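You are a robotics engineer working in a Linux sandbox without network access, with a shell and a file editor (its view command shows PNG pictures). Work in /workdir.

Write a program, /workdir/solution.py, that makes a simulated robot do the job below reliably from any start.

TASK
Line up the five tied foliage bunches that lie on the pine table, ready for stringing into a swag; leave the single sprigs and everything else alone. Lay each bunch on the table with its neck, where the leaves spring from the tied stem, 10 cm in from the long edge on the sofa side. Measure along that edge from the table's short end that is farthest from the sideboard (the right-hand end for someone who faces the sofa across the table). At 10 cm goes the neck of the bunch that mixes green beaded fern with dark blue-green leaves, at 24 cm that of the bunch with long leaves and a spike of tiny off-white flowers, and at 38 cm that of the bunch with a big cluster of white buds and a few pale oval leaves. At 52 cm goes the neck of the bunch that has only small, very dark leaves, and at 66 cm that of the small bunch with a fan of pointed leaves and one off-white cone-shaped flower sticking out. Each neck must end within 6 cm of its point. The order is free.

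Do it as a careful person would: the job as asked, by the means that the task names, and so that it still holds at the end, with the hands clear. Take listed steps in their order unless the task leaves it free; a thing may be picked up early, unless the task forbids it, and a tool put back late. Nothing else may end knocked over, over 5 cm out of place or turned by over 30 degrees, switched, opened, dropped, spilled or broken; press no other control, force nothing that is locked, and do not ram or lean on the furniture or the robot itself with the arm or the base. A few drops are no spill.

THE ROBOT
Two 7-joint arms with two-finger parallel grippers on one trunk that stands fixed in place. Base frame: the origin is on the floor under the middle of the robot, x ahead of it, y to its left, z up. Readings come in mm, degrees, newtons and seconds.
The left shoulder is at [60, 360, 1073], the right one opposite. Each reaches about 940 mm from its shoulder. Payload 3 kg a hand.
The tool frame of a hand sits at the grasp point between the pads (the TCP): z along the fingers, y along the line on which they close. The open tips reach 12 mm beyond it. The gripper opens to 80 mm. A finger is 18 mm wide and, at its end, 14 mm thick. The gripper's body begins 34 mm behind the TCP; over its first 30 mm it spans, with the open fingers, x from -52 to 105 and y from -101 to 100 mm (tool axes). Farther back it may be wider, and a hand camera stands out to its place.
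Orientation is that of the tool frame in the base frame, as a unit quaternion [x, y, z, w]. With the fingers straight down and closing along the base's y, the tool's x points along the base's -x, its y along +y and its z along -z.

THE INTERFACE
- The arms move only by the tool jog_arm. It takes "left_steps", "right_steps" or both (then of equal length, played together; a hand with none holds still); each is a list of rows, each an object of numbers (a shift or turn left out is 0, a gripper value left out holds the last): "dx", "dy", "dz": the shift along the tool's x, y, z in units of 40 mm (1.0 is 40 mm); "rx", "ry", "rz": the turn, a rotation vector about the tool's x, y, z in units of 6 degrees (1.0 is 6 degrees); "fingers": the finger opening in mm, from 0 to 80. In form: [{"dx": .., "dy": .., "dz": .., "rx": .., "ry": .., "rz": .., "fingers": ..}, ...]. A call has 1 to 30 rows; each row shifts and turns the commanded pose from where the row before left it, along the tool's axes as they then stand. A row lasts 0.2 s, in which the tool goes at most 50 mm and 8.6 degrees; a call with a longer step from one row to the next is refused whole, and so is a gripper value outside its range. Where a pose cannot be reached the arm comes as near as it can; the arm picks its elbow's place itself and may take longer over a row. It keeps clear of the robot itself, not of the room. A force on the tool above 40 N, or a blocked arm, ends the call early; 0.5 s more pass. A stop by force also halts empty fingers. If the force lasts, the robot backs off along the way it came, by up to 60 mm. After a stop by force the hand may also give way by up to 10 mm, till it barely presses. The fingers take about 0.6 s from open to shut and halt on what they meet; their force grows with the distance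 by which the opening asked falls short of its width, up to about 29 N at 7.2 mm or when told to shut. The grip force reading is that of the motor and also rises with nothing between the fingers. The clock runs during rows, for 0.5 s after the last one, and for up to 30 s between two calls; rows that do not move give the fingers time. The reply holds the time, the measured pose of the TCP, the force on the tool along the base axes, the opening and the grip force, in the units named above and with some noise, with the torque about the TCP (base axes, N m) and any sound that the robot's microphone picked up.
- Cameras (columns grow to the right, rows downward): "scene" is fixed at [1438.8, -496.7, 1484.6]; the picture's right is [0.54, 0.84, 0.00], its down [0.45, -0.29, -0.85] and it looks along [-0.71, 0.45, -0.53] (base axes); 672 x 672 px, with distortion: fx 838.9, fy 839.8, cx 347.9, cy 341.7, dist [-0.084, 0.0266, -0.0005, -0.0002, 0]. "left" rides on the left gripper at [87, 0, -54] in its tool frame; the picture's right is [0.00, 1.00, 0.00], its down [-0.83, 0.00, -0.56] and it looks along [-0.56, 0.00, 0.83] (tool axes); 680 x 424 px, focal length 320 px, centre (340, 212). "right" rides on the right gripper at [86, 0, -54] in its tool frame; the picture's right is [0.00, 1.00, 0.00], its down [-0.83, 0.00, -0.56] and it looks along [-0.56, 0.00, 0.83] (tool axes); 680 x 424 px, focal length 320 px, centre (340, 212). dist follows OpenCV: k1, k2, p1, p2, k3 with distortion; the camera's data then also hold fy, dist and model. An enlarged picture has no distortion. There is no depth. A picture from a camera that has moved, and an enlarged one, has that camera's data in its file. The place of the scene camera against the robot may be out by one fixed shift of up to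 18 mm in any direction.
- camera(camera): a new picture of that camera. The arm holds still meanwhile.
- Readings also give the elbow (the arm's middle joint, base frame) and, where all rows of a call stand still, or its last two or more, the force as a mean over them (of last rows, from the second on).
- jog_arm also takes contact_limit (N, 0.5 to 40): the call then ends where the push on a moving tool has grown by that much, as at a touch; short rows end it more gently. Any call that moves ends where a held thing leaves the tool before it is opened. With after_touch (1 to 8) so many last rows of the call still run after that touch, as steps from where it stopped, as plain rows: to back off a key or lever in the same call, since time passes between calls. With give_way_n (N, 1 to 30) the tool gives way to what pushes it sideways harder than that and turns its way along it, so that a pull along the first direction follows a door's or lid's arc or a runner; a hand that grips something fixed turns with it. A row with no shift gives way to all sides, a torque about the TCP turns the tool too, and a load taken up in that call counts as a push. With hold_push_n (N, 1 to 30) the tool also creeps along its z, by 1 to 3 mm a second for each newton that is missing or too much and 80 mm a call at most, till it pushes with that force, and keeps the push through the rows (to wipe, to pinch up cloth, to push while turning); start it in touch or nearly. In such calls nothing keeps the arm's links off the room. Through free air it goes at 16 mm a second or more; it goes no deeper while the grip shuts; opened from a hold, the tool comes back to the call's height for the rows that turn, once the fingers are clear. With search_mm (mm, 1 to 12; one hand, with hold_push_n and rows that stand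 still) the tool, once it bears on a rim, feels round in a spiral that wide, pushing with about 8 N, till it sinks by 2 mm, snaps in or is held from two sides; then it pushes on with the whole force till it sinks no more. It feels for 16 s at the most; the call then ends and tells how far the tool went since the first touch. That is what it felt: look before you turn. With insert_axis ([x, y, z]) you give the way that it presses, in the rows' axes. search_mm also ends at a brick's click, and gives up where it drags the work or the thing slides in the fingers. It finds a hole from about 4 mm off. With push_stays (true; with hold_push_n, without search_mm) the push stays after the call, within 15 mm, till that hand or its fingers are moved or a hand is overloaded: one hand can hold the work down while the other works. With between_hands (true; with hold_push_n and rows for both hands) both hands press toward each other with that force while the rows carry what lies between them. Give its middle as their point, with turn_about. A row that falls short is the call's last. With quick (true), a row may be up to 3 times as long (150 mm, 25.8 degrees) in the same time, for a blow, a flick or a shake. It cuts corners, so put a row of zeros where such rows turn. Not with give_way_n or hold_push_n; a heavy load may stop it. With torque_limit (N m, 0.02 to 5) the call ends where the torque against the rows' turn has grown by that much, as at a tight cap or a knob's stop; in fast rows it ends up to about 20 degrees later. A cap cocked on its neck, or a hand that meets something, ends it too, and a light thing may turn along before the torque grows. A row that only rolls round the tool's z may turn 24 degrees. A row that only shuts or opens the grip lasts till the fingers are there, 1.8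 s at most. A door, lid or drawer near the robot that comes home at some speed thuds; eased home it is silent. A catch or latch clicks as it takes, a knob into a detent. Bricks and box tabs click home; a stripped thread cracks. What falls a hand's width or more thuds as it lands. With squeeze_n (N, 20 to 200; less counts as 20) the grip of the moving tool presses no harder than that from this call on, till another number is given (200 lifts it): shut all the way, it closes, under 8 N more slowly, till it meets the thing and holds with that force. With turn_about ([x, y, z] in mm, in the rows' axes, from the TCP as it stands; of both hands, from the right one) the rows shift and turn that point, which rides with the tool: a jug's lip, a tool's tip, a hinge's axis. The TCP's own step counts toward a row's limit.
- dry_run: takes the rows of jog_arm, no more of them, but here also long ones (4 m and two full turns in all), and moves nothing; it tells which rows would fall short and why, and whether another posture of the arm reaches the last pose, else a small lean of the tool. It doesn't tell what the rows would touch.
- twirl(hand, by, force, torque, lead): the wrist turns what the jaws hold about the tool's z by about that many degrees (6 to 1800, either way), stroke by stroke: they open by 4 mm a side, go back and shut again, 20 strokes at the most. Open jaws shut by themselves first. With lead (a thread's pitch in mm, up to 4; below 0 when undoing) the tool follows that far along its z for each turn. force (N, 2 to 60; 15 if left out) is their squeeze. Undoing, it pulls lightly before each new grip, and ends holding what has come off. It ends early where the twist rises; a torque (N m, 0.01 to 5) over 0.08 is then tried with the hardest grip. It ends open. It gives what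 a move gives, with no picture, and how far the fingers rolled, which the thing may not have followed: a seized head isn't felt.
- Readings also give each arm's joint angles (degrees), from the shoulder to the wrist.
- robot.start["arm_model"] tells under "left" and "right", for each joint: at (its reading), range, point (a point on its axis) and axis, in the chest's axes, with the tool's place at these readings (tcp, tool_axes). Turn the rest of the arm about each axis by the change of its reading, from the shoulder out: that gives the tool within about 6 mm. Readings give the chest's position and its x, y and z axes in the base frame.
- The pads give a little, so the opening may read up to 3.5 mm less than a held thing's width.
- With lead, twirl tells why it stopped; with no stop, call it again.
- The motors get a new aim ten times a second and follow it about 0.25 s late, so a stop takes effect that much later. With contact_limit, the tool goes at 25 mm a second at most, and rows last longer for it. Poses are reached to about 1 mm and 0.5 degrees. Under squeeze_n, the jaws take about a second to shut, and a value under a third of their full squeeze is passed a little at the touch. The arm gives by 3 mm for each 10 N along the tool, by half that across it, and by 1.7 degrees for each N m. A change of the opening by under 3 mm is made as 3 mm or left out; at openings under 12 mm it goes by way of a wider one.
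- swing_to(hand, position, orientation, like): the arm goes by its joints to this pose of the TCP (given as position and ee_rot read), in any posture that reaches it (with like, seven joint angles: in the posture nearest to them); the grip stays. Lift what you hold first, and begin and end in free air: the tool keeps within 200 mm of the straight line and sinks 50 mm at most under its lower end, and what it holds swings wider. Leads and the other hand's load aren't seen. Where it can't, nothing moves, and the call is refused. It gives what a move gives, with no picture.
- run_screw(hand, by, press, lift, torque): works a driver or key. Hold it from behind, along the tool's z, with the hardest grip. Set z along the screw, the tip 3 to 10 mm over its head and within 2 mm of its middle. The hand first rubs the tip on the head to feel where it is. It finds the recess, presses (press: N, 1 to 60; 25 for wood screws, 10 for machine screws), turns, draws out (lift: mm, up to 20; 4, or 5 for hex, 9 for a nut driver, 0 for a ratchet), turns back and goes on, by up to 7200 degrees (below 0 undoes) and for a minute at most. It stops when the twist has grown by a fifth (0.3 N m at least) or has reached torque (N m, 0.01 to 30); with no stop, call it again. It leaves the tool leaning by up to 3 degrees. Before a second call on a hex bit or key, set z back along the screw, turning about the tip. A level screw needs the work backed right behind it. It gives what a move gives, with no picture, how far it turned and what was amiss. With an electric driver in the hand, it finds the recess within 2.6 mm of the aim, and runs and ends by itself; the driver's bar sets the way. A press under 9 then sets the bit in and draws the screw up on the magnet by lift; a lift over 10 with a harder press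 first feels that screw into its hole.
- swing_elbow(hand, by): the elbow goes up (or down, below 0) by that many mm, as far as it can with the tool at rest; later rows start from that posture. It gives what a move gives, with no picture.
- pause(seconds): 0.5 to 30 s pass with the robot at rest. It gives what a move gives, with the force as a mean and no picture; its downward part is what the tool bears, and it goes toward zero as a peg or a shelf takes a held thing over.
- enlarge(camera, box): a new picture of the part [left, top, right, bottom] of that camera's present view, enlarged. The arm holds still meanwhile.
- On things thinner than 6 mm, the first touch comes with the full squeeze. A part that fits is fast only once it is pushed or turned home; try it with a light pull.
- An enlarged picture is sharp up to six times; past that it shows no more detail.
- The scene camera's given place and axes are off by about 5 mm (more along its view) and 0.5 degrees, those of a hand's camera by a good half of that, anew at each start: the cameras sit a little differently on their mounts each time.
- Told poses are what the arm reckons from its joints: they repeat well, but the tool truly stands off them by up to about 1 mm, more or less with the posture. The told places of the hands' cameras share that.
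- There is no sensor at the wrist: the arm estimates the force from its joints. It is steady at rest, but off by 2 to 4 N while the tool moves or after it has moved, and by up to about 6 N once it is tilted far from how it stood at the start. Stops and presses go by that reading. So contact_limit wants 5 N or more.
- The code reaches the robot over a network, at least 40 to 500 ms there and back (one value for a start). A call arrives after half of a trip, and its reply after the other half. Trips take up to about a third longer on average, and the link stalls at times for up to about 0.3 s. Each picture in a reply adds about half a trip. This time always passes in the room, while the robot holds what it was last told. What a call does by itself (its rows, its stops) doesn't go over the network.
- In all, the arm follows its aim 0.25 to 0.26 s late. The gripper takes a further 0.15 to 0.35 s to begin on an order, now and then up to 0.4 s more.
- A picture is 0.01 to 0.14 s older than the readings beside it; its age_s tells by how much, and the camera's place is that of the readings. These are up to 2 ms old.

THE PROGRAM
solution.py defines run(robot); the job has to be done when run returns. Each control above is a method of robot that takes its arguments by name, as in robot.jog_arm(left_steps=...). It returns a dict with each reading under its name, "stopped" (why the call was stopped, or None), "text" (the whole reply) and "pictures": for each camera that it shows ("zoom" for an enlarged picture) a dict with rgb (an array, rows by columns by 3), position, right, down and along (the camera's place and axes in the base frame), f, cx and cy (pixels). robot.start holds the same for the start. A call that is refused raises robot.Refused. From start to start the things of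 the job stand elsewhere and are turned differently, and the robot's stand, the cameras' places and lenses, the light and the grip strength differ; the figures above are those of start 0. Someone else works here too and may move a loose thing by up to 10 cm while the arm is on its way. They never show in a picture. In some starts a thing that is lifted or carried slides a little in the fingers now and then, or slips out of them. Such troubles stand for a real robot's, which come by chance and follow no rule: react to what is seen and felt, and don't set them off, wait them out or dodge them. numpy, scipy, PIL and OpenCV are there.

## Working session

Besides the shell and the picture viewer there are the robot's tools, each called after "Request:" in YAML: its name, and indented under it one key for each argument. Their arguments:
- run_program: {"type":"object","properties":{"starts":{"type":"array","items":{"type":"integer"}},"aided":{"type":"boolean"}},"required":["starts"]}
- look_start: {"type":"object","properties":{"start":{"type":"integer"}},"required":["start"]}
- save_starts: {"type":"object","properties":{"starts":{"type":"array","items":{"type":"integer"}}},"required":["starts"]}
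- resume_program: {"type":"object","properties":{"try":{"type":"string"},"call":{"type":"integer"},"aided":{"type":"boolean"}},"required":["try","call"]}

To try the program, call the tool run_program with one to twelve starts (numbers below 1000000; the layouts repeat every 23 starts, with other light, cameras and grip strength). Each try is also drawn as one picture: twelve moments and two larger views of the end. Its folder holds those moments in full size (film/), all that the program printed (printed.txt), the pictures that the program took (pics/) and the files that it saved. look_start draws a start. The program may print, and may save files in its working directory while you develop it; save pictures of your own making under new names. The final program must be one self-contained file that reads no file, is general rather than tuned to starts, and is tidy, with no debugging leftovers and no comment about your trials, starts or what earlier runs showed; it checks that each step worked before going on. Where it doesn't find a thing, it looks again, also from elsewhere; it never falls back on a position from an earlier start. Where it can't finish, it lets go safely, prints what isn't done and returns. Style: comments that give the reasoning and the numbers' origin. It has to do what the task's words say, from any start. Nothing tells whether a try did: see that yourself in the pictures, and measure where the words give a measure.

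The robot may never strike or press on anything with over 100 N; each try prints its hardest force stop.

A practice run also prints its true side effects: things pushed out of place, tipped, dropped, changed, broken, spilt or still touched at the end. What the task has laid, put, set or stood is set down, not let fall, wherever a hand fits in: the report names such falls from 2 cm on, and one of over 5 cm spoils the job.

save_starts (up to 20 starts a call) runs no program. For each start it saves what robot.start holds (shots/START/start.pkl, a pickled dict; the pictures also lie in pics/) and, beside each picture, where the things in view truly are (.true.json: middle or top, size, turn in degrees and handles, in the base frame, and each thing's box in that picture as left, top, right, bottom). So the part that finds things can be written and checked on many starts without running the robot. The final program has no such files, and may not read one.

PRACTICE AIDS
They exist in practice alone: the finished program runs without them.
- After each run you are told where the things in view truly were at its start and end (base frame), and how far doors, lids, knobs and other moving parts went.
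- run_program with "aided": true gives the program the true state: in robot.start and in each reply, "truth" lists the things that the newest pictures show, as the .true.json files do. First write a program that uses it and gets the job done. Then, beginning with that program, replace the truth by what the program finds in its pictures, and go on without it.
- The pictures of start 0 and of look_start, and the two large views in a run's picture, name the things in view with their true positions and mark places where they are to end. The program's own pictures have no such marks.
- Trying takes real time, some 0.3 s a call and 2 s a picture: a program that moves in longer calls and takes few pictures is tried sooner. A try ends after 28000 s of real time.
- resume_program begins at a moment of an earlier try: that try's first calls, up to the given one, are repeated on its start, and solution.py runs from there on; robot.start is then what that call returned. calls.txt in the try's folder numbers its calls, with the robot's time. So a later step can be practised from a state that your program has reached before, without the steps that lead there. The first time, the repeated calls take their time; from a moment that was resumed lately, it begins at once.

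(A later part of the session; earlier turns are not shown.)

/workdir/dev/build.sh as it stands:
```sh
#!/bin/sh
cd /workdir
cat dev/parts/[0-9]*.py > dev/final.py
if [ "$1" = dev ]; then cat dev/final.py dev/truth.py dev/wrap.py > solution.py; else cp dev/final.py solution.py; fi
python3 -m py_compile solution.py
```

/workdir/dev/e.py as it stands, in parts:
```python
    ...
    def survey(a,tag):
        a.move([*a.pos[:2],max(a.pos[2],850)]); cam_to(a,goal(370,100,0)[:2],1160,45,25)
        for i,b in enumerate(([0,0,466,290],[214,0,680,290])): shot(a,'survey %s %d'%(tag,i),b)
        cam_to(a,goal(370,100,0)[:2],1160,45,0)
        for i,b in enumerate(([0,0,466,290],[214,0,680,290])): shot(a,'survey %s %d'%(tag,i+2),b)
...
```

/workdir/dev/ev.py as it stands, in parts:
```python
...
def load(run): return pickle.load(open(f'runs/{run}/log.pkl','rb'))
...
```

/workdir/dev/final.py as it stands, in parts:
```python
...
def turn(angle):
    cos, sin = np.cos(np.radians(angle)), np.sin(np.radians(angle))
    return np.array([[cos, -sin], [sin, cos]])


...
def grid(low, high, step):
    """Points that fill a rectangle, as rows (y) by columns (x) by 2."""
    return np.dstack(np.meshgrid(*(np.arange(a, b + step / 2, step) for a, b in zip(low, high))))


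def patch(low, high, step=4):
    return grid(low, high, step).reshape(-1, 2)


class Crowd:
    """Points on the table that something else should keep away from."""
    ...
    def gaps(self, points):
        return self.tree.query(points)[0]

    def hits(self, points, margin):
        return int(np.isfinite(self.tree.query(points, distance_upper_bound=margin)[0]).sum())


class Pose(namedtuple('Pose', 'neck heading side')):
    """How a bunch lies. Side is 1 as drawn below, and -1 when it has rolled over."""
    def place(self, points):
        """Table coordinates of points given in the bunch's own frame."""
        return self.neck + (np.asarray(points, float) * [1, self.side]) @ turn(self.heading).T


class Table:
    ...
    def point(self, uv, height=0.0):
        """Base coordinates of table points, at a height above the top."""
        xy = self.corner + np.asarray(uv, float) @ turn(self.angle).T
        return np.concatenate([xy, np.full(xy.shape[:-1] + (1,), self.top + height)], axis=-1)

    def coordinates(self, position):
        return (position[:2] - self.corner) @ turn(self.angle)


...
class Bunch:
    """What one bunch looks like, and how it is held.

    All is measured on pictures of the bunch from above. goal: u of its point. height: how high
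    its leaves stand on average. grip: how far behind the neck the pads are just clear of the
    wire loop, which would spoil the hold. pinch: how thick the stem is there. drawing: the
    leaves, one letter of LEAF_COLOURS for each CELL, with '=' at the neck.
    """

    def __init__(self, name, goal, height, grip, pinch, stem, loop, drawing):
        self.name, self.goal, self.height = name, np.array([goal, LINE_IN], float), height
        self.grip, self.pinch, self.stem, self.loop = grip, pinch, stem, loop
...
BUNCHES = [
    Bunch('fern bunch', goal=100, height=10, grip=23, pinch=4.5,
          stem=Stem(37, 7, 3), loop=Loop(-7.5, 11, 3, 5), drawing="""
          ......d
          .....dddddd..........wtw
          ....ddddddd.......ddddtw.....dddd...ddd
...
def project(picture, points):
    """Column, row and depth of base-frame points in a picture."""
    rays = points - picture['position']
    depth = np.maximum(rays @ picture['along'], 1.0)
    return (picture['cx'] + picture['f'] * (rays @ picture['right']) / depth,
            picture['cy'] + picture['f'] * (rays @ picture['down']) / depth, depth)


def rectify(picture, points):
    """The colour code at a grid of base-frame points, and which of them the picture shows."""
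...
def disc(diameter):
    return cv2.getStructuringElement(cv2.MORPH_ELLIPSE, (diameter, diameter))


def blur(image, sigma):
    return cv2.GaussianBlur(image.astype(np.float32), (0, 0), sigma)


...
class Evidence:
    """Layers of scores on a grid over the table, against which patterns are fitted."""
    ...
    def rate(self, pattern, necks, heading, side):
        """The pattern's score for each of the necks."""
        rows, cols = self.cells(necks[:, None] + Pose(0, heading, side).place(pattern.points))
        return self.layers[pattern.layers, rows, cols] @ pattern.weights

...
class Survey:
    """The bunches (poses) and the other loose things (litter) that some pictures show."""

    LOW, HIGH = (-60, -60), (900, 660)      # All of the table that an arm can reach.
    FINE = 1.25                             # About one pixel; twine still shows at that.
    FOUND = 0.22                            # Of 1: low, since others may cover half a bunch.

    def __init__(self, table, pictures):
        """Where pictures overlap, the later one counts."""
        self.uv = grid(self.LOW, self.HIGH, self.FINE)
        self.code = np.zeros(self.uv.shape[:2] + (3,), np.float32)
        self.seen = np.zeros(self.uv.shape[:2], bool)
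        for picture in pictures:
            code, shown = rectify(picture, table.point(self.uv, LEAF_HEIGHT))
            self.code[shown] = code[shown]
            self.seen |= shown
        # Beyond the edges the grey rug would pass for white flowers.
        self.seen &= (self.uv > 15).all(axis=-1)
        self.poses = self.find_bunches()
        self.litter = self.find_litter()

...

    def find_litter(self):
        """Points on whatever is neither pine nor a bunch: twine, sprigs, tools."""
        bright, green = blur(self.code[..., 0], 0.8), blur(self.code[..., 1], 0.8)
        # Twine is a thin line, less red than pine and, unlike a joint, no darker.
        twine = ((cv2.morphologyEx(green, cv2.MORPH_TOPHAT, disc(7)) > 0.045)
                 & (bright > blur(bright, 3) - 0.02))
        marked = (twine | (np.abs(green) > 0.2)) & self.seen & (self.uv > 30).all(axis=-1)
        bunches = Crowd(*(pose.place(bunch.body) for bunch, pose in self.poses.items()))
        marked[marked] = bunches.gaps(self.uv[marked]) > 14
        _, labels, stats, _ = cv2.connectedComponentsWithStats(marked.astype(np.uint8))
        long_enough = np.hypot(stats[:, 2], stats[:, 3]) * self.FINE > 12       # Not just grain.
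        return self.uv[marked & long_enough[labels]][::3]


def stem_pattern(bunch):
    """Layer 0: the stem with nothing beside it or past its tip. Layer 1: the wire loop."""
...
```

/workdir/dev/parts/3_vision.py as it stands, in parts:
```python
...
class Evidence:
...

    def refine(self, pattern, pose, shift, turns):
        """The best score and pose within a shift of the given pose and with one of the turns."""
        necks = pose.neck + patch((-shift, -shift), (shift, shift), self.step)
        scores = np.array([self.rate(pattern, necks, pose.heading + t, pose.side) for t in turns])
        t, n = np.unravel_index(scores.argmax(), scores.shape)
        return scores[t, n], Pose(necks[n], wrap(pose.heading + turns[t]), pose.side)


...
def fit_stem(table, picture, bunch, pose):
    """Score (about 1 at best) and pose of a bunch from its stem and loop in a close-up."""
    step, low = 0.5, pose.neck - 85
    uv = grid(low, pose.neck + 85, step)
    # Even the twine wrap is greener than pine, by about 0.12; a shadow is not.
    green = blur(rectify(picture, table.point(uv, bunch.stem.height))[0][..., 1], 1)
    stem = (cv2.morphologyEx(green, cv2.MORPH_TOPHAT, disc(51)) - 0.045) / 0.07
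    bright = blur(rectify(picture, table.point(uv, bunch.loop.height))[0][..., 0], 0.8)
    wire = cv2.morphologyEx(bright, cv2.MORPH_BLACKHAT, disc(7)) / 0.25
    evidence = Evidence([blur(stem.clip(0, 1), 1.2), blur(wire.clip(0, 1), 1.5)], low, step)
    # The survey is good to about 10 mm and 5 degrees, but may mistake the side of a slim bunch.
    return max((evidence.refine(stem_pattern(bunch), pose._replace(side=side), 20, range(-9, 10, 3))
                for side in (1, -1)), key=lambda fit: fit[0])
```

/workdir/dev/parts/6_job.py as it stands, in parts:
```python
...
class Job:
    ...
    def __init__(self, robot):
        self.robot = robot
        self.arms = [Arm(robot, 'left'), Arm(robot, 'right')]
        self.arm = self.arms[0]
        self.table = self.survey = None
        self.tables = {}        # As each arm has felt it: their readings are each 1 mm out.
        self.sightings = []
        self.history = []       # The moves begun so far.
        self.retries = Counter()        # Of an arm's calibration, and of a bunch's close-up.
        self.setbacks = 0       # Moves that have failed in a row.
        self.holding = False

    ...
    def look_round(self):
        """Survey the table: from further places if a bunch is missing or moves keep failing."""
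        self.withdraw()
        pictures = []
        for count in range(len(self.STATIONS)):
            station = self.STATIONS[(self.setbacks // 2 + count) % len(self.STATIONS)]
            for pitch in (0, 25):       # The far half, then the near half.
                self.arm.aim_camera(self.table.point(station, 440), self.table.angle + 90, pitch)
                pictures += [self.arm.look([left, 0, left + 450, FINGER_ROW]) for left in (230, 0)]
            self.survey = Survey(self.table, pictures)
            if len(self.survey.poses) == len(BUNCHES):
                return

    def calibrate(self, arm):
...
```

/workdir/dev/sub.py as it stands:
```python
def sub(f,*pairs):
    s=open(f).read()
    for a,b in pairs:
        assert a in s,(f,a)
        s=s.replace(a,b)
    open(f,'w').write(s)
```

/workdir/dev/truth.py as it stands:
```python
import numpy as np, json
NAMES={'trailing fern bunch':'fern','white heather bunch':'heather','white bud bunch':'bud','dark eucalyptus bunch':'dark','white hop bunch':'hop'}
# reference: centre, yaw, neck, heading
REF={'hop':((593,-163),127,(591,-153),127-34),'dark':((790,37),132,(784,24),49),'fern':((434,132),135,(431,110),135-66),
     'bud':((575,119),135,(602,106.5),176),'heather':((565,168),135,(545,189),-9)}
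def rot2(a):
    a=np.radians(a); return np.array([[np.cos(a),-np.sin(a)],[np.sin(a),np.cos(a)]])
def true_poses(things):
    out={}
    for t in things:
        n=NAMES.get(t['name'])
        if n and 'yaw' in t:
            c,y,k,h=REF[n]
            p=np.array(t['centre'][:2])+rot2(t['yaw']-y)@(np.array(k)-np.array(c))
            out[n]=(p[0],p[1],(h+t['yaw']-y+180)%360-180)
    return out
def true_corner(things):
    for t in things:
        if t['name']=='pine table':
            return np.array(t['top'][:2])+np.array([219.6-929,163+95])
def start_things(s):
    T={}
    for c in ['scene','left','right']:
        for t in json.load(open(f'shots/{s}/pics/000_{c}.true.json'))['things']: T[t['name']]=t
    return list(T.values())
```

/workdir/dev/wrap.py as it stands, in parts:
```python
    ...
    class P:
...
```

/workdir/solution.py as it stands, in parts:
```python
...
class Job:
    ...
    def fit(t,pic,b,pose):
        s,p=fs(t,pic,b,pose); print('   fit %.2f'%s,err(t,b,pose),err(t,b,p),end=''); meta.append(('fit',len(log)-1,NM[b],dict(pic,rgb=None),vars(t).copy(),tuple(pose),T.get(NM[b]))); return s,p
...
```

```bash
cd /workdir && sh dev/build.sh && cat > dev/t9.py <<'E'
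import pickle,glob,numpy as np
exec(open('dev/final.py').read())
NM=dict(zip(('fern','heather','bud','dark','hop'),BUNCHES))
cases=[]
for d in sorted(glob.glob('/workdir/runs/0*_start*')):
    if int(d.split('/')[-1][:3])<16: continue
    try: log,meta=pickle.load(open(d+'/log2.pkl','rb'))
    except Exception as e: continue
    for m in meta:
        if m[0]=='fit' and m[6] is not None:
            r=log[m[1]][1]; pic=dict(m[3],rgb=list(r['pictures'].values())[0]['rgb'])
            cases.append((d[-11:],m[2],pic,Table(**m[4]),Pose(*m[5]),m[6]))
print(len(cases))
def maps(table,picture,bunch,pose):
    step, low = 0.5, pose.neck - 85
    uv = grid(low, pose.neck + 85, step)
    green = blur(rectify(picture, table.point(uv, bunch.stem.height))[0][..., 1], 1)
    stem = (cv2.morphologyEx(green, cv2.MORPH_TOPHAT, disc(51)) - 0.045) / 0.07
    bright = blur(rectify(picture, table.point(uv, bunch.loop.height))[0][..., 0], 0.8)
    wire = cv2.morphologyEx(bright, cv2.MORPH_BLACKHAT, disc(7)) / 0.25
    ev = Evidence([blur(stem.clip(0, 1), 1.2), blur(wire.clip(0, 1), 1.5)], low, step)
    off=patch((-20,-20),(20,20),step); turns=range(-9,10,3); pat=stem_pattern(bunch)
    return off,np.array([[ev.rate(pat,pose.neck+off,pose.heading+t,s) for t in turns] for s in (1,-1)])
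out=[]
for d,n,pic,t,pose,q in cases:
    off,sc=maps(t,pic,NM[n],pose); out.append((d,n,t,pose,q,off,sc.astype(np.float32)))
pickle.dump([(d,n,t.coordinates(np.array(q)),q[2]-t.angle,tuple(p),off,sc) for d,n,t,p,q,off,sc in out],open('dev/fits.pkl','wb'))
E
python3 dev/t9.py && python3 - <<'E'
import pickle,numpy as np
exec(open('/workdir/dev/final.py').read())
C=pickle.load(open('/workdir/dev/fits.pkl','rb'))
sv=np.array([(p[0]-q)@turn(h) for d,n,q,h,p,off,sc in C]); print('survey',np.percentile(np.hypot(*sv.T),[50,90,99,100]).round(1),'mirrored',[(d,n) for d,n,q,h,p,off,sc in C if p[2]<0])
for k,ms in ((0,0),(0,.05),(.0005,0),(.0005,.05),(.001,.05),(.002,.05),(.001,.1),(.003,.1)):
    E=[];bad=[]
    for d,n,q,h,p,off,sc in C:
        s=sc-k*(off**2).sum(1); s[1 if p[2]>0 else 0]-=ms
        i=np.unravel_index(s.argmax(),s.shape); e=(p[0]+off[i[2]]-q)@turn(h); E.append(e)
        if np.hypot(*e)>4.5 or i[0] or s.max()<.55: bad.append('%s(%d,%d%s %.2f)'%(n,*e,'M'*i[0],s.max()))
    print(k,ms,np.percentile(np.hypot(*np.array(E).T),[50,90,99,100]).round(1),*bad)
E
```

```text
131
survey [3.2 5.9 7.9 8. ] mirrored []
0 0 [ 1.7  2.9  7.3 12.7] bud(-1,-4M 0.67) bud(1,-4M 0.67) bud(-3,-5M 0.64) bud(12,0 0.61) bud(7,-1 0.78) bud(-5,-1 0.60)
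0 0.05 [ 1.7  2.9  7.3 12.7] bud(-3,-5 0.59) bud(12,0 0.61) bud(7,-1 0.78) bud(-5,-1 0.60)
0.0005 0 [1.6 2.9 5.6 7.6] bud(-1,-2M 0.65) bud(-3,-4M 0.58) bud(5,0 0.58) bud(7,-1 0.76) bud(-5,-1 0.59)
0.0005 0.05 [1.6 2.9 5.6 7.6] bud(-3,-4 0.54) bud(5,0 0.58) bud(7,-1 0.76) bud(-5,-1 0.59)
0.001 0.05 [1.6 2.9 5.6 6.4] bud(0,-1 0.52) bud(5,0 0.57) bud(6,0 0.73) bud(-5,-1 0.59)
0.002 0.05 [1.6 2.8 5.6 6.4] bud(0,-1 0.49) bud(5,0 0.55) bud(6,0 0.70) bud(-5,-1 0.57)
0.001 0.1 [1.6 2.9 5.6 6.4] bud(0,-1 0.52) bud(5,0 0.57) bud(6,0 0.73) bud(-5,-1 0.59)
0.003 0.1 [1.7 2.9 5.4 6.4] bud(0,-1 0.46) bud(5,0 0.53) bud(6,0 0.67) bud(-5,-1 0.55)
```

```bash
cd /workdir && python3 - <<'E'
import sys; sys.path.insert(0,'dev')
from sub import sub
sub('dev/parts/3_vision.py',
 ('''    def refine(self, pattern, pose, shift, turns):
        """The best score and pose within a shift of the given pose and with one of the turns."""
        necks = pose.neck + patch((-shift, -shift), (shift, shift), self.step)
        scores = np.array([self.rate(pattern, necks, pose.heading + t, pose.side) for t in turns])
''','''    def refine(self, pattern, pose, shift, turns, doubt=0.0):
        """The best score and pose within a shift of the given pose and with one of the turns.

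        The square of the shift, times doubt, is taken off the score.
        """
        necks = pose.neck + patch((-shift, -shift), (shift, shift), self.step)
        scores = np.array([self.rate(pattern, necks, pose.heading + t, pose.side) for t in turns])
        scores = scores - doubt * ((necks - pose.neck) ** 2).sum(axis=1)
'''),
 ('''    # The survey is good to about 10 mm and 5 degrees, but may mistake the side of a slim bunch.
    return max((evidence.refine(stem_pattern(bunch), pose._replace(side=side), 20, range(-9, 10, 3))
                for side in (1, -1)), key=lambda fit: fit[0])
''','''    # The survey is good to about 10 mm and 5 degrees, but may mistake the side of a slim bunch.
    # To overrule it by those 10 mm, or on the side, a fit has to be better by this margin.
    margin = 0.05
    fits = [evidence.refine(stem_pattern(bunch), pose._replace(side=side), 20, range(-9, 10, 3),
                            doubt=margin / 10 ** 2) for side in (1, -1)]
    return max(fits, key=lambda fit: fit[0] + margin * (fit[1].side == pose.side))
'''))
E
cat > dev/inject.py <<'E'


# ---- dev only: first carry of the bud lands on the twine
_cy=Job.carry; _done=set()
def _carry(s,b,h,t):
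    if b not in _done and b is BUNCHES[2]:
        _done.add(b); k=int(abs(s.robot.start['right_position'][1])*10)%3
        t=Pose(b.goal+[(-8,-47),(5,48),(20,58)][k],t.heading,t.side)
        print('   INJECT',t.neck.round(),round(t.heading),end='')
    _cy(s,b,h,t)
Job.carry=_carry
E
sh dev/build.sh dev; cat dev/inject.py >> solution.py; python3 -m py_compile solution.py
```

```text
(no output)
```

Request:
run_program:
  starts: [60,61,62]
  aided: true

```text
start 60: the program ran to its end; ended at 378 s after 234 calls; force stops 0; side effects: none; picture: runs/028_start60/film.png
truly, at the start (base frame, mm): white hop bunch middle [555.0, -206.0, 725.0], turned 152.0 degrees; pine table top [929.0, -165.0, 720.0], turned 135.0 degrees; dark eucalyptus bunch middle [752.0, -6.0, 734.0], turned 77.0 degrees; white bud bunch middle [575.0, 49.0, 729.0], turned 135.0 degrees; trailing fern bunch middle [434.0, 62.0, 724.0], turned 135.0 degrees; white heather bunch middle [565.0, 97.0, 727.0], turned 135.0 degrees; bead fern spray of the trailing fern bunch middle [474.0, 130.0, 728.0], turned to -0.4 degrees (shut 0.0, open 30.0); main spray of the trailing fern bunch middle [493.0, 140.0, 724.0], turned to 1.3 degrees (shut 0.0, open 30.0); dark eucalyptus spray of the trailing fern bunch middle [439.0, 137.0, 732.0], turned to 1.3 degrees (shut 0.0, open 30.0); sage leaf spray of the white bud bunch middle [539.0, 80.0, 736.0], turned to 0.4 degrees (shut 0.0, open 30.0); main spray of the white bud bunch middle [483.0, 65.0, 731.0], turned to 3.7 degrees (shut 0.0, open 30.0); leaf rosette of the white heather bunch middle [578.0, 89.0, 730.0], turned to -0.8 degrees (shut 0.0, open 30.0); white hop spray of the white hop bunch middle [486.0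, -147.0, 732.0], turned to -0.7 degrees (shut 0.0, open 30.0); white bud spray of the white bud bunch middle [528.0, 32.0, 738.0], turned to -4.8 degrees (shut 0.0, open 30.0); willow leaf spray of the white hop bunch middle [546.0, -147.0, 730.0], turned to -0.4 degrees (shut 0.0, open 30.0); main spray of the white hop bunch middle [552.0, -150.0, 725.0], turned to 0.4 degrees (shut 0.0, open 30.0)
truly, at the end (base frame, mm): white hop bunch middle [746.0, -325.0, 725.0], turned 82.0 degrees; pine table top [929.0, -165.0, 720.0], turned 135.0 degrees; dark eucalyptus bunch middle [661.0, -201.0, 734.0], turned 125.0 degrees; white bud bunch middle [583.0, -103.0, 728.0], turned 7.0 degrees; trailing fern bunch middle [365.0, 100.0, 724.0], turned 119.0 degrees; white heather bunch middle [487.0, -15.0, 727.0], turned -174.0 degrees; white bud spray of the white bud bunch middle [600.0, -57.0, 740.0], turned to -4.8 degrees (shut 0.0, open 30.0); sage leaf spray of the white bud bunch middle [631.0, -95.0, 733.0], turned to -0.5 degrees (shut 0.0, open 30.0); main spray of the white bud bunch middle [652.0, -40.0, 730.0], turned to 1.7 degrees (shut 0.0, open 30.0); main spray of the white heather bunch middle [574.0, 26.0, 729.0], turned to -0.3 degrees (shut 0.0, open 30.0); leaf rosette of the white heather bunch middle [502.0, -10.0, 730.0], turned to -1.2 degrees (shut 0.0, open 30.0); short piece of twine middle [509.0, -137.0, 721.0]; willow leaf spray of the white heather bunch middle [541.0, 50.0, 728.0], turned to -0.2 degrees (shut 0.0, open 30.0); dark eucalyptus spray of the dark eucalyptus bunch middle [699.0, -177.0, 736.0], turned to -2.0 degrees (shut 0.0, open 30.0); main spray of the dark eucalyptus bunch middle [724.0, -156.0, 729.0], turned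 to -0.0 degrees (shut 0.0, open 30.0); twine offcut middle [816.0, -102.0, 721.0]
truly, parts that move: bead fern spray of the trailing fern bunch turns from 0 (shut) to 30 (open) degrees: -0.4 at the start, -2.8 to -0.2 on the way, -0.2 at the end; main spray of the trailing fern bunch turns from 0 (shut) to 30 (open) degrees: 1.3 at the start, -7.5 to 1.6 on the way, 1.6 at the end; dark eucalyptus spray of the trailing fern bunch turns from 0 (shut) to 30 (open) degrees: 1.3 at the start, -5.4 to 1.5 on the way, 1.5 at the end; sage leaf spray of the white bud bunch turns from 0 (shut) to 30 (open) degrees: 0.4 at the start, -0.6 to 1.1 on the way, -0.5 at the end; main spray of the white bud bunch turns from 0 (shut) to 30 (open) degrees: 3.7 at the start, -1 to 4.2 on the way, 1.7 at the end; leaf rosette of the white heather bunch turns from 0 (shut) to 30 (open) degrees: -0.8 at the start, -2.3 to -0.8 on the way, -1.2 at the end; white hop spray of the white hop bunch turns from 0 (shut) to 30 (open) degrees: -0.7 at the start, -2.3 to -0.7 on the way, -1.1 at the end; white bud spray of the white bud bunch turns from 0 (shut) to 30 (open) degrees: -4.8 at the start, -4.8 to -3.5 on the way, -4.8 at the end
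   cal right [2.2 0.8] 719.3 719.8 [217.  83.] -45.4
Carry: cone flower bunch, right arm
   fit 0.83 (0.2 -5.5 2) (1.9 -0.8 -3) f0 p0 h1.2 w4.5
Carry: dark leaf bunch, right arm
   fit 0.68 (-1.3 1.3 0) (-2.0 1.3 5) f0 p0 h1.2 w5.1
Sweep: white bud bunch, right arm
Carry: white bud bunch, right arm
   INJECT [385. 148.] 90   fit 0.67 (-1.3 0.4 0) (-0.8 -2.7 -2) f0 p0 h1.2 w3.9
  That did not work: stopped in row 19 (right hand): the held thing left the tool; the commanded pose is now the measured one
Carry: fern bunch, right arm
   fit 0.81 (-3.7 -0.2 -1) (-0.3 -0.1 1) f0 p0 h1.2 w4.2
  That did not work: stopped in row 4 (right hand): the held thing left the tool; the commanded pose is now the measured one
   cal left [5.1 1.6] 719.8 720.3 [217.  83.] -45.4
Carry: white bud bunch, left arm
   fit 0.73 (1.5 1.7 0) (3.8 -0.7 2) f180 p0 h0.9 w4.2
Carry: fern bunch, left arm
   fit 0.77 (-1.7 5.9 -1) (5.0 -0.1 1) f180 p0 h1.0 w4.5
Carry: flower spike bunch, left arm
   fit 0.68 (-4.4 4.9 -2) (-2.3 -1.9 -8) f180 p0 h0.4 w8.1
  That did not work: stopped in row 5 (left hand): the held thing left the tool; the commanded pose is now the measured one
Carry: flower spike bunch, left arm
   fit 0.82 (-4.3 2.8 -1) (-1.3 1.2 1) f0 p0 h1.2 w8.4
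Done: the neck of the fern bunch is 7 mm from its point
Done: the neck of the flower spike bunch is 5 mm from its point
Done: the neck of the white bud bunch is 1 mm from its point
Done: the neck of the dark leaf bunch is 5 mm from its point
Done: the neck of the cone flower bunch is 8 mm from its point

start 61: the program ran to its end; ended at 326 s after 196 calls; force stops 0; side effects: none; picture: runs/028_start61/film.png
truly, at the start (base frame, mm): white hop bunch middle [549.0, -197.0, 725.0], turned 147.0 degrees; pine table top [929.0, -165.0, 720.0], turned 135.0 degrees; dark eucalyptus bunch middle [768.0, 36.0, 734.0], turned 72.0 degrees; white bud bunch middle [575.0, 48.0, 729.0], turned 136.0 degrees; trailing fern bunch middle [421.0, 93.0, 724.0], turned 122.0 degrees; white heather bunch middle [565.0, 97.0, 727.0], turned 135.0 degrees; willow leaf spray of the white heather bunch middle [650.0, 96.0, 728.0], turned to -0.2 degrees (shut 0.0, open 30.0); leaf rosette of the white heather bunch middle [578.0, 89.0, 730.0], turned to -0.8 degrees (shut 0.0, open 30.0); willow leaf spray of the white hop bunch middle [546.0, -138.0, 730.0], turned to -0.4 degrees (shut 0.0, open 30.0); main spray of the white heather bunch middle [652.0, 56.0, 729.0], turned to -0.3 degrees (shut 0.0, open 30.0); white hop spray of the white hop bunch middle [486.0, -133.0, 732.0], turned to -0.9 degrees (shut 0.0, open 30.0); main spray of the white hop bunch middle [552.0, -141.0, 725.0], turned to 0.7 degrees (shut 0.0, open 30.0); sage leaf spray of the white bud bunch middle [539.0, 80.0, 736.0], turned to -0.3 degrees (shut 0.0, open 30.0); main spray of the trailing fern bunch middle [497.0, 156.0, 724.0], turned to 1.2 degrees (shut 0.0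, open 30.0); bead fern spray of the trailing fern bunch middle [476.0, 150.0, 728.0], turned to -0.4 degrees (shut 0.0, open 30.0); short piece of twine middle [547.0, -108.0, 721.0]
truly, at the end (base frame, mm): white hop bunch middle [755.0, -323.0, 725.0], turned 81.0 degrees; pine table top [929.0, -165.0, 720.0], turned 135.0 degrees; dark eucalyptus bunch middle [667.0, -203.0, 734.0], turned 125.0 degrees; white bud bunch middle [588.0, -103.0, 727.0], turned 8.0 degrees; trailing fern bunch middle [372.0, 102.0, 724.0], turned 120.0 degrees; white heather bunch middle [492.0, -14.0, 727.0], turned -170.0 degrees; white bud spray of the white bud bunch middle [604.0, -57.0, 740.0], turned to -4.8 degrees (shut 0.0, open 30.0); sage leaf spray of the white bud bunch middle [635.0, -95.0, 733.0], turned to -0.6 degrees (shut 0.0, open 30.0); main spray of the white bud bunch middle [656.0, -39.0, 731.0], turned to 1.7 degrees (shut 0.0, open 30.0); short piece of twine middle [548.0, -112.0, 721.0]; leaf rosette of the white heather bunch middle [507.0, -9.0, 730.0], turned to -1.2 degrees (shut 0.0, open 30.0); main spray of the white heather bunch middle [577.0, 32.0, 729.0], turned to -0.3 degrees (shut 0.0, open 30.0); willow leaf spray of the white heather bunch middle [543.0, 54.0, 728.0], turned to -0.2 degrees (shut 0.0, open 30.0); dark eucalyptus spray of the dark eucalyptus bunch middle [706.0, -178.0, 736.0], turned to -2.0 degrees (shut 0.0, open 30.0); main spray of the dark eucalyptus bunch middle [731.0, -158.0, 729.0], turned to -0.0 degrees (shut 0.0, open 30.0); twine offcut middle [816.0, -102.0, 721.0]
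truly, parts that move: willow leaf spray of the white heather bunch turns from 0 (shut) to 30 (open) degrees: -0.2 at the start, -5.8 to -0.2 on the way, -0.2 at the end; leaf rosette of the white heather bunch turns from 0 (shut) to 30 (open) degrees: -0.8 at the start, -1.6 to -0.8 on the way, -1.2 at the end; willow leaf spray of the white hop bunch turns from 0 (shut) to 30 (open) degrees: -0.4 at the start, -2.1 to -0.4 on the way, -0.4 at the end; main spray of the white heather bunch turns from 0 (shut) to 30 (open) degrees: -0.3 at the start, -1.8 to -0.2 on the way, -0.3 at the end; white hop spray of the white hop bunch turns from 0 (shut) to 30 (open) degrees: -0.9 at the start, -2.3 to -0.9 on the way, -0.9 at the end; main spray of the white hop bunch turns from 0 (shut) to 30 (open) degrees: 0.7 at the start, -1.1 to 0.7 on the way, 0.3 at the end; sage leaf spray of the white bud bunch turns from 0 (shut) to 30 (open) degrees: -0.3 at the start, -0.7 to 0 on the way, -0.6 at the end; main spray of the trailing fern bunch turns from 0 (shut) to 30 (open) degrees: 1.2 at the start, -0.8 to 1.9 on the way, 1.4 at the end
   cal right [-3.3  1.8] 717.2 720.3 [221.  80.] -44.8
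Carry: cone flower bunch, right arm
   fit 0.86 (2.7 1.0 0) (0.9 0.3 -2) f0 p0 h0.9 w4.6
Carry: dark leaf bunch, right arm
   fit 0.83 (-4.0 1.4 -1) (-0.5 0.2 4) f0 p0 h0.7 w5.3
Sweep: white bud bunch, right arm
Carry: white bud bunch, right arm
   INJECT [372.  53.] 90   fit 0.87 (1.7 -0.4 0) (2.1 -2.1 -3) f0 p0 h0.5 w4.1
Carry: fern bunch, right arm
   fit 0.87 (-1.3 2.7 0) (-0.4 -0.5 0) f0 p0 h1.1 w3.9
Carry: flower spike bunch, right arm
   fit 0.83 (-3.1 6.7 -2) (-1.5 0.2 0) f0 p0 h-0.1 w8.5
   cal left [-1.8  0.6] 720.3 720.3 [221.  80.] -44.8
Carry: white bud bunch, left arm
   fit 0.81 (-1.7 -3.9 0) (2.5 -0.2 0) f180 p0 h0.6 w4.1
Done: the neck of the fern bunch is 7 mm from its point
Done: the neck of the flower spike bunch is 7 mm from its point
Done: the neck of the white bud bunch is 4 mm from its point
Done: the neck of the dark leaf bunch is 3 mm from its point
Done: the neck of the cone flower bunch is 3 mm from its point

start 62: the program ran to its end; ended at 303 s after 196 calls; force stops 0; side effects: none; picture: runs/028_start62/film.png
truly, at the start (base frame, mm): white hop bunch middle [597.0, -151.0, 725.0], turned 151.0 degrees; pine table top [929.0, -95.0, 720.0], turned 135.0 degrees; dark eucalyptus bunch middle [763.0, 28.0, 734.0], turned 135.0 degrees; white bud bunch middle [575.0, 119.0, 729.0], turned 135.0 degrees; trailing fern bunch middle [434.0, 132.0, 724.0], turned 135.0 degrees; white heather bunch middle [565.0, 168.0, 727.0], turned 135.0 degrees; willow leaf spray of the white hop bunch middle [589.0, -92.0, 730.0], turned to 0.1 degrees (shut 0.0, open 30.0); main spray of the white hop bunch middle [595.0, -95.0, 724.0], turned to 0.4 degrees (shut 0.0, open 30.0); white hop spray of the white hop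 bunch middle [529.0, -91.0, 732.0], turned to -1.1 degrees (shut 0.0, open 30.0); short piece of twine middle [547.0, -37.0, 721.0]; leaf rosette of the white heather bunch middle [578.0, 160.0, 730.0], turned to -0.8 degrees (shut 0.0, open 30.0); willow leaf spray of the white heather bunch middle [650.0, 166.0, 728.0], turned to -0.2 degrees (shut 0.0, open 30.0); main spray of the trailing fern bunch middle [493.0, 211.0, 724.0], turned to 1.3 degrees (shut 0.0, open 30.0); sage leaf spray of the white bud bunch middle [539.0, 151.0, 736.0], turned to 0.4 degrees (shut 0.0, open 30.0); bead fern spray of the trailing fern bunch middle [474.0, 200.0, 728.0], turned to -0.4 degrees (shut 0.0, open 30.0); dark eucalyptus spray of the trailing fern bunch middle [439.0, 208.0, 732.0], turned to 1.3 degrees (shut 0.0, open 30.0)
truly, at the end (base frame, mm): white hop bunch middle [758.0, -249.0, 725.0], turned 84.0 degrees; pine table top [929.0, -95.0, 720.0], turned 135.0 degrees; dark eucalyptus bunch middle [670.0, -130.0, 734.0], turned 125.0 degrees; white bud bunch middle [593.0, -26.0, 727.0], turned 8.0 degrees; trailing fern bunch middle [373.0, 174.0, 724.0], turned 119.0 degrees; white heather bunch middle [496.0, 60.0, 727.0], turned -171.0 degrees; white bud spray of the white bud bunch middle [609.0, 20.0, 740.0], turned to -4.7 degrees (shut 0.0, open 30.0); sage leaf spray of the white bud bunch middle [640.0, -18.0, 733.0], turned to -0.6 degrees (shut 0.0, open 30.0); main spray of the white bud bunch middle [661.0, 38.0, 731.0], turned to 1.5 degrees (shut 0.0, open 30.0); short piece of twine middle [548.0, -42.0, 721.0]; leaf rosette of the white heather bunch middle [510.0, 65.0, 730.0], turned to -1.2 degrees (shut 0.0, open 30.0); main spray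 of the white heather bunch middle [581.0, 104.0, 729.0], turned to -0.3 degrees (shut 0.0, open 30.0); willow leaf spray of the white heather bunch middle [547.0, 127.0, 728.0], turned to -0.2 degrees (shut 0.0, open 30.0); dark eucalyptus spray of the dark eucalyptus bunch middle [708.0, -105.0, 736.0], turned to -2.0 degrees (shut 0.0, open 30.0); main spray of the dark eucalyptus bunch middle [733.0, -85.0, 729.0], turned to -0.0 degrees (shut 0.0, open 30.0); twine offcut middle [816.0, -31.0, 721.0]
truly, parts that move: willow leaf spray of the white hop bunch turns from 0 (shut) to 30 (open) degrees: 0.1 at the start, -2.1 to 0.1 on the way, -0 at the end; main spray of the white hop bunch turns from 0 (shut) to 30 (open) degrees: 0.4 at the start, -1 to 0.4 on the way, 0.4 at the end; white hop spray of the white hop bunch turns from 0 (shut) to 30 (open) degrees: -1.1 at the start, -2.2 to -1 on the way, -1 at the end; leaf rosette of the white heather bunch turns from 0 (shut) to 30 (open) degrees: -0.8 at the start, -2.3 to -0.8 on the way, -1.2 at the end; willow leaf spray of the white heather bunch turns from 0 (shut) to 30 (open) degrees: -0.2 at the start, -5.7 to 0.1 on the way, -0.2 at the end; main spray of the trailing fern bunch turns from 0 (shut) to 30 (open) degrees: 1.3 at the start, -7.1 to 3.4 on the way, 1.4 at the end; sage leaf spray of the white bud bunch turns from 0 (shut) to 30 (open) degrees: 0.4 at the start, -0.6 to 1 on the way, -0.6 at the end; bead fern spray of the trailing fern bunch turns from 0 (shut) to 30 (open) degrees: -0.4 at the start, -2.8 to 0.8 on the way, -0.3 at the end
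   cal right [ 0.7 -1. ] 727.9 720.6 [223. 154.] -45.2
Carry: cone flower bunch, right arm
   fit 0.77 (0.6 -0.1 0) (0.1 -1.9 -5) f0 p0 h1.0 w4.7
  That did not work: stopped in row 10 (right hand): the held thing left the tool; the commanded pose is now the measured one
Carry: dark leaf bunch, right arm
   fit 0.80 (-2.6 1.6 0) (-0.4 -0.7 2) f0 p0 h0.9 w5.4
  That did not work: stopped in row 6 (right hand): the held thing left the tool; the commanded pose is now the measured one
Carry: dark leaf bunch, right arm
   fit 0.79 (-3.4 1.5 -1) (-1.4 0.9 4) f0 p-6 h0.9 w5.4
Sweep: white bud bunch, right arm
Carry: white bud bunch, right arm
   INJECT [372.  53.] 90   fit 0.77 (1.2 -0.3 0) (-2.2 -4.0 -2) f0 p6 h-0.1 w4.0
Carry: white bud bunch, right arm
   fit 0.66 (0.0 1.3 0) (-4.5 0.4 0) f0 p0 h0.6 w4.0
Carry: fern bunch, right arm
   fit 0.83 (-3.3 4.5 -1) (-0.4 -0.1 1) f0 p0 h0.0 w4.3
Carry: flower spike bunch, right arm
   fit 0.78 (-5.4 0.3 -1) (-2.6 0.1 -1) f0 p0 h0.7 w8.6
Done: the neck of the fern bunch is 6 mm from its point
Done: the neck of the flower spike bunch is 1 mm from its point
Done: the neck of the white bud bunch is 7 mm from its point
Done: the neck of the dark leaf bunch is 5 mm from its point
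Done: the neck of the cone flower bunch is 9 mm from its point
```

```bash
cd /workdir && sh dev/build.sh && python3 - <<'E'
import pickle,numpy as np,cv2
exec(open('/workdir/dev/final.py').read())
log,meta=pickle.load(open('/workdir/runs/028_start60/log2.pkl','rb'))
for i,(tag,r) in enumerate(log):
    t=[x for x in r.get('truth',[]) if 'short piece' in x['name']]
    if t and (i%4==0 or tag=='other'): print(i,tag[:1],t[0]['centre'][:2],end='; ')
S=[m for m in meta if m[0]=='survey']
ims=[]
for m in S[4:9]:
    t=Table(**m[4]); pics=[list(r['pictures'].values())[0] for _,r in log[m[1]:m[2]]]
    uv=grid((270,-10),(480,230),0.7); out=np.zeros(uv.shape[:2]+(3,),np.uint8)
    for p in pics:
        c,r_,_=project(p,t.point(uv,2)); h,w=p['rgb'].shape[:2]; ok=(c>1)&(c<w-1)&(r_>1)&(r_<h-1)
        out[ok]=cv2.remap(p['rgb'],c.astype(np.float32),r_.astype(np.float32),1)[ok]
    if m[3] is not None:
        for p in pics: p['position']=p['position']+m[3]@np.array([p['right'],p['down']])
    sv=Survey(t,pics)
    for q in sv.litter:
        x,y=((q-(270,-10))/0.7).astype(int)
        if 0<=x<out.shape[1] and 0<=y<out.shape[0]: out[y,x]=(255,0,0)
    ims.append(out[::-1,:,::-1]); print('\n',m[1],{k:tuple(t.coordinates(np.array(v)).round()) for k,v in m[5].items() if k=='bud'},end='')
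cv2.imwrite('/workdir/dev/v.png',np.hstack(ims))
E
```

```text
4 s [547.0, -108.0]; 7 o [547.0, -108.0]; 8 s [547.0, -108.0]; 12 o [547.0, -108.0]; 16 s [547.0, -108.0]; 17 o [547.0, -108.0]; 20 s [547.0, -108.0]; 24 s [547.0, -108.0]; 26 o [547.0, -108.0]; 28 s [548.0, -108.0]; 31 o [548.0, -108.0]; 32 s [548.0, -108.0]; 36 o [548.0, -108.0]; 40 s [548.0, -108.0]; 41 o [548.0, -108.0]; 44 s [509.0, -137.0]; 46 o [509.0, -137.0]; 48 s [509.0, -137.0]; 51 o [509.0, -137.0]; 52 s [509.0, -137.0]; 56 o [509.0, -137.0]; 60 s [509.0, -137.0]; 
 22 {'bud': (np.float64(300.0), np.float64(244.0))}
 27 {'bud': (np.float64(384.0), np.float64(167.0))}
 32 {'bud': (np.float64(384.0), np.float64(167.0))}
 37 {'bud': (np.float64(384.0), np.float64(166.0))}
 42 {'bud': (np.float64(381.0), np.float64(101.0))}
```

View /workdir/dev/v.png

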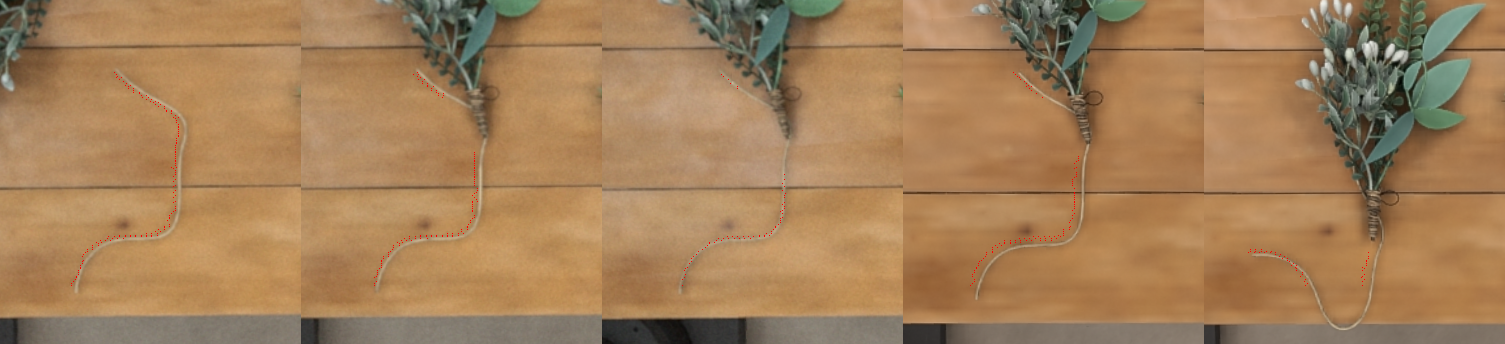

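```bash
cd /workdir && python3 - <<'E'
import sys; sys.path.insert(0,'dev')
from sub import sub
sub('dev/parts/3_vision.py',
 ('''    def __init__(self, table, pictures):
        """Where pictures overlap, the later one counts."""
''','''    def __init__(self, table, pictures, known_litter):
        """Where pictures overlap, the later one counts."""
'''),
 ("self.litter = self.find_litter()","self.litter = self.find_litter(known_litter)"),
 ('''    def find_litter(self):
        """Points on whatever is neither pine nor a bunch: twine, sprigs, tools."""
''','''    def find_litter(self, known):
        """Points on whatever is neither pine nor a bunch: twine, sprigs, tools.

        Where a bunch has come to lie, the points that were known from before still count.
        """
'''),
 ("        marked[marked] = bunches.gaps(self.uv[marked]) > 14\n","        marked[marked] = bunches.gaps(self.uv[marked]) > self.FRINGE\n"),
 ("        return self.uv[marked & long_enough[labels]][::3]\n",
  "        return np.vstack([self.uv[marked & long_enough[labels]][::3],\n"
  "                          known[bunches.gaps(known) <= self.FRINGE]])\n"),
 ("    FOUND = 0.22 ","    FRINGE = 14                             # Round a drawing: loops, bent leaves, parallax.\n    FOUND = 0.22 "))
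sub('dev/parts/6_job.py',
 ("""            self.survey = Survey(self.table, pictures)
            if len(self.survey.poses) == len(BUNCHES):
                return
""","""            self.survey = Survey(self.table, pictures, self.litter)
            if len(self.survey.poses) == len(BUNCHES):
                self.litter = self.survey.litter        # No unrecognised bunch is among it.
                return
"""),
 ("        self.sightings = []\n","        self.litter = np.empty((0, 2))\n        self.sightings = []\n"))
E
sh dev/build.sh; cat > dev/t10.py <<'E'
import os; os.environ['OMP_NUM_THREADS']=os.environ['OPENBLAS_NUM_THREADS']='1'
import pickle,glob,numpy as np,multiprocessing as mp
exec(open('dev/final.py').read()); cv2.setNumThreads(1)
def one(d):
    try: log,meta=pickle.load(open(d+'/log2.pkl','rb'))
    except Exception: return ''
    lit=np.empty((0,2)); o=[]
    for i,m in enumerate(x for x in meta if x[0]=='survey'):
        t=Table(**m[4]); pics=[dict(list(r['pictures'].values())[0]) for _,r in log[m[1]:m[2]]]
        if m[3] is not None:
            for p in pics: p['position']=p['position']+m[3]@np.array([p['right'],p['down']])
        sv=Survey(t,pics,lit); fresh=sv.find_litter(np.empty((0,2)))
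        if len(sv.poses)==5: lit=sv.litter
        for b,p in sv.poses.items():
            a,c=(Crowd(x).hits(p.place(b.finger_room),3) for x in (fresh,sv.litter))
            if c and np.linalg.norm(p.neck-b.goal)>25: o.append('%d:%s(%d,%d)%d/%d'%(i,b.name[:4],*p.neck,a,c))
    return d[-11:]+' '+' '.join(o)
if __name__=='__main__':
    D=[d for d in sorted(glob.glob('/workdir/runs/0*_start*')) if int(d.split('/')[-1][:3])>=19]
    with mp.Pool(os.cpu_count()) as P:
        for r in P.imap(one,D):
            if r: print(r,flush=True)
E
nproc; timeout 560 python3 dev/t10.py
```

```text
2
/019_start0 
/019_start1 4:whit(376,126)3/10 5:whit(374,126)7/11
/019_start3 2:cone(596,103)0/3 3:fern(175,108)4/4 3:cone(598,103)0/3 7:dark(422,374)4/4
020_start27 0:fern(175,111)6/6 1:fern(182,106)0/2 2:fern(182,106)0/2 3:fern(180,108)0/2 4:fern(180,108)0/2 5:fern(182,108)0/1 6:fern(180,106)0/2
020_start28 
020_start30 
020_start33 
020_start34 
020_start35 
023_start31 
023_start34 
023_start35 
023_start45 
26_start231 8:whit(379,70)5/12 9:whit(379,70)6/14 10:whit(379,70)7/15 11:whit(379,70)7/15
027_start50 
027_start51 
027_start52 
027_start55 6:whit(331,104)3/3
028_start60 5:whit(384,169)0/12 6:whit(386,167)0/11 7:whit(381,167)0/11
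028_start61 
028_start62 
```

```bash
cd /workdir && python3 - <<'E'
import pickle,numpy as np,cv2
exec(open('/workdir/dev/final.py').read())
ims=[]
for d,k,c in (('020_start27',0,(175,111)),('019_start3',3,(175,108)),('019_start3',1,(596,103)),('019_start3',7,(422,374)),('027_start55',6,(331,104))):
    log,meta=pickle.load(open(f'/workdir/runs/{d}/log2.pkl','rb'))
    m=[m for m in meta if m[0]=='survey'][k]
    t=Table(**m[4]); pics=[dict(list(r['pictures'].values())[0]) for _,r in log[m[1]:m[2]]]
    if m[3] is not None:
        for p in pics: p['position']=p['position']+m[3]@np.array([p['right'],p['down']])
    lo=np.array(c)-80; uv=grid(lo,lo+160,0.55); out=np.zeros(uv.shape[:2]+(3,),np.uint8)
    for p in pics:
        c,r_,_=project(p,t.point(uv,13)); h,w=p['rgb'].shape[:2]; ok=(c>1)&(c<w-1)&(r_>1)&(r_<h-1)
        out[ok]=cv2.remap(p['rgb'],c.astype(np.float32),r_.astype(np.float32),1)[ok]
    sv=Survey(t,pics,np.empty((0,2)))
    for q in sv.litter:
        x,y=((q-lo)/0.55).astype(int)
        if 0<=x<out.shape[1] and 0<=y<out.shape[0]: out[y:y+2,x:x+2]=(0,0,255)
    ims.append(out[::-1,:,::-1])
cv2.imwrite('/workdir/dev/v.png',np.hstack(ims))
E
```

```text
(no output)
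```

View /workdir/dev/v.png

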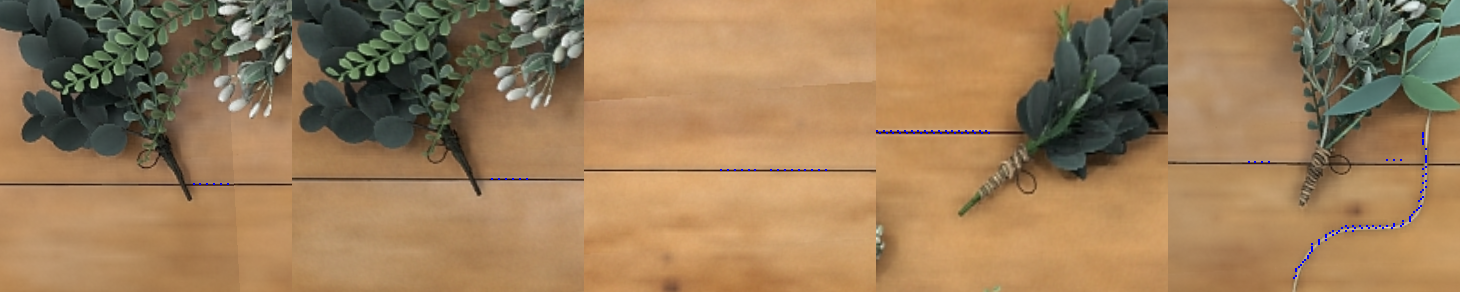

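```bash
cd /workdir && cat > dev/t11.py <<'E'
import pickle,glob,numpy as np
exec(open('dev/final.py').read())
tw=Crowd(*[np.linspace(a,b,40) for a,b in (((323,13),(330,45)),((330,45),(385,56)),((385,56),(396,138)),((396,138),(352,171)),((536,268),(586,293)))])
of=Crowd(np.linspace((536,268),(586,293),30))
def lit(self,jt,jd):
    bright, green = blur(self.code[..., 0], 0.8), blur(self.code[..., 1], 0.8)
    twine = ((cv2.morphologyEx(green, cv2.MORPH_TOPHAT, disc(7)) > 0.045) & (bright > blur(bright, 3) - 0.02))
    marked = (twine | (np.abs(green) > 0.2)) & self.seen & (self.uv > 30).all(axis=-1)
    if jt: marked&=cv2.dilate(cv2.morphologyEx(bright, cv2.MORPH_BLACKHAT, disc(7)),disc(jd))<jt
    bunches = Crowd(*(pose.place(bunch.body) for bunch, pose in self.poses.items()))
    marked[marked] = bunches.gaps(self.uv[marked]) > 14
    _, labels, stats, _ = cv2.connectedComponentsWithStats(marked.astype(np.uint8))
    long_enough = np.hypot(stats[:, 2], stats[:, 3]) * self.FINE > 12
    return self.uv[marked & long_enough[labels]][::3]
for d in sorted(glob.glob('/workdir/runs/0*_start*')):
    if int(d.split('/')[-1][:3])<19: continue
    try: log,meta=pickle.load(open(d+'/log2.pkl','rb'))
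    except Exception: continue
    m=[m for m in meta if m[0]=='survey'][2]
    t=Table(**m[4]); pics=[dict(list(r['pictures'].values())[0]) for _,r in log[m[1]:m[2]]]
    for p in pics: p['position']=p['position']+m[3]@np.array([p['right'],p['down']])
    sv=Survey(t,pics,np.empty((0,2))); o=[]
    for jt,jd in ((0,0),(.3,3),(.2,3),(.3,5),(.2,5)):
        L=lit(sv,jt,jd); L=L[(L[:,0]<700)&(L[:,1]<480)]; a=(tw.gaps(L)<18).sum(); b=(of.gaps(L)<18).sum(); o.append('%3d %3d %4d'%(a-b,b,len(L)-a))
    print(d[-11:],' | '.join(o))
E
timeout 550 python3 dev/t11.py
```

```text
/019_start0 140  34  236 | 139  30    7 | 138  28    3 | 136  21    0 | 135  19    0
/019_start1 153  30    0 | 153  30    0 | 153  30    0 | 153  30    0 | 151  30    0
/019_start3 144  37  116 | 144  31    0 | 143  28    0 | 142  22    0 | 140  19    0
020_start27 148  33    0 | 148  33    0 | 148  33    0 | 148  32    0 | 146  27    0
020_start28 162  28    0 | 162  28    0 | 162  28    0 | 162  28    0 | 162  27    0
020_start30 156  33    0 | 156  33    0 | 156  33    0 | 156  33    0 | 153  29    0
020_start33 133  32   80 | 133  29    4 | 133  27    0 | 132  21    0 | 130  18    0
020_start34 161  31    0 | 161  31    0 | 161  31    0 | 161  31    0 | 161  31    0
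020_start35 144  30    0 | 144  30    0 | 144  29    0 | 143  30    0 | 142  24    0
023_start31 157  33    0 | 157  33    0 | 156  32    0 | 157  31    0 | 154  24    0
023_start34 164  28    0 | 164  28    0 | 164  28    0 | 164  28    0 | 162  26    0
023_start35 150  31    0 | 150  31    0 | 149  30    0 | 149  30    0 | 144  21    0
023_start45 154  33    0 | 154  33    0 | 154  32    0 | 154  33    0 | 152  28    0
26_start231 150  34    0 | 150  33    0 | 150  33    0 | 150  28    0 | 150  23    0
027_start50 150  32    0 | 150  32    0 | 150  31    0 | 150  28    0 | 148  24    0
027_start51 135  52  132 | 135  30    0 | 134  28    0 | 134  22    0 | 132  18    0
027_start52 131  38  220 | 131  29    7 | 130  28    4 | 128  20    0 | 128  19    0
027_start55 144  39  144 | 143  27   13 | 139  27    0 | 138  18    0 | 136  18    0
028_start60 162  17   12 | 162  17   12 | 162  17   12 | 162  17   12 | 160  16   12
028_start61 152  32    0 | 152  32    0 | 152  31    0 | 150  28    0 | 150  23    0
028_start62 143  41  306 | 137  29    8 | 136  27    0 | 135  21    0 | 134  17    0
```

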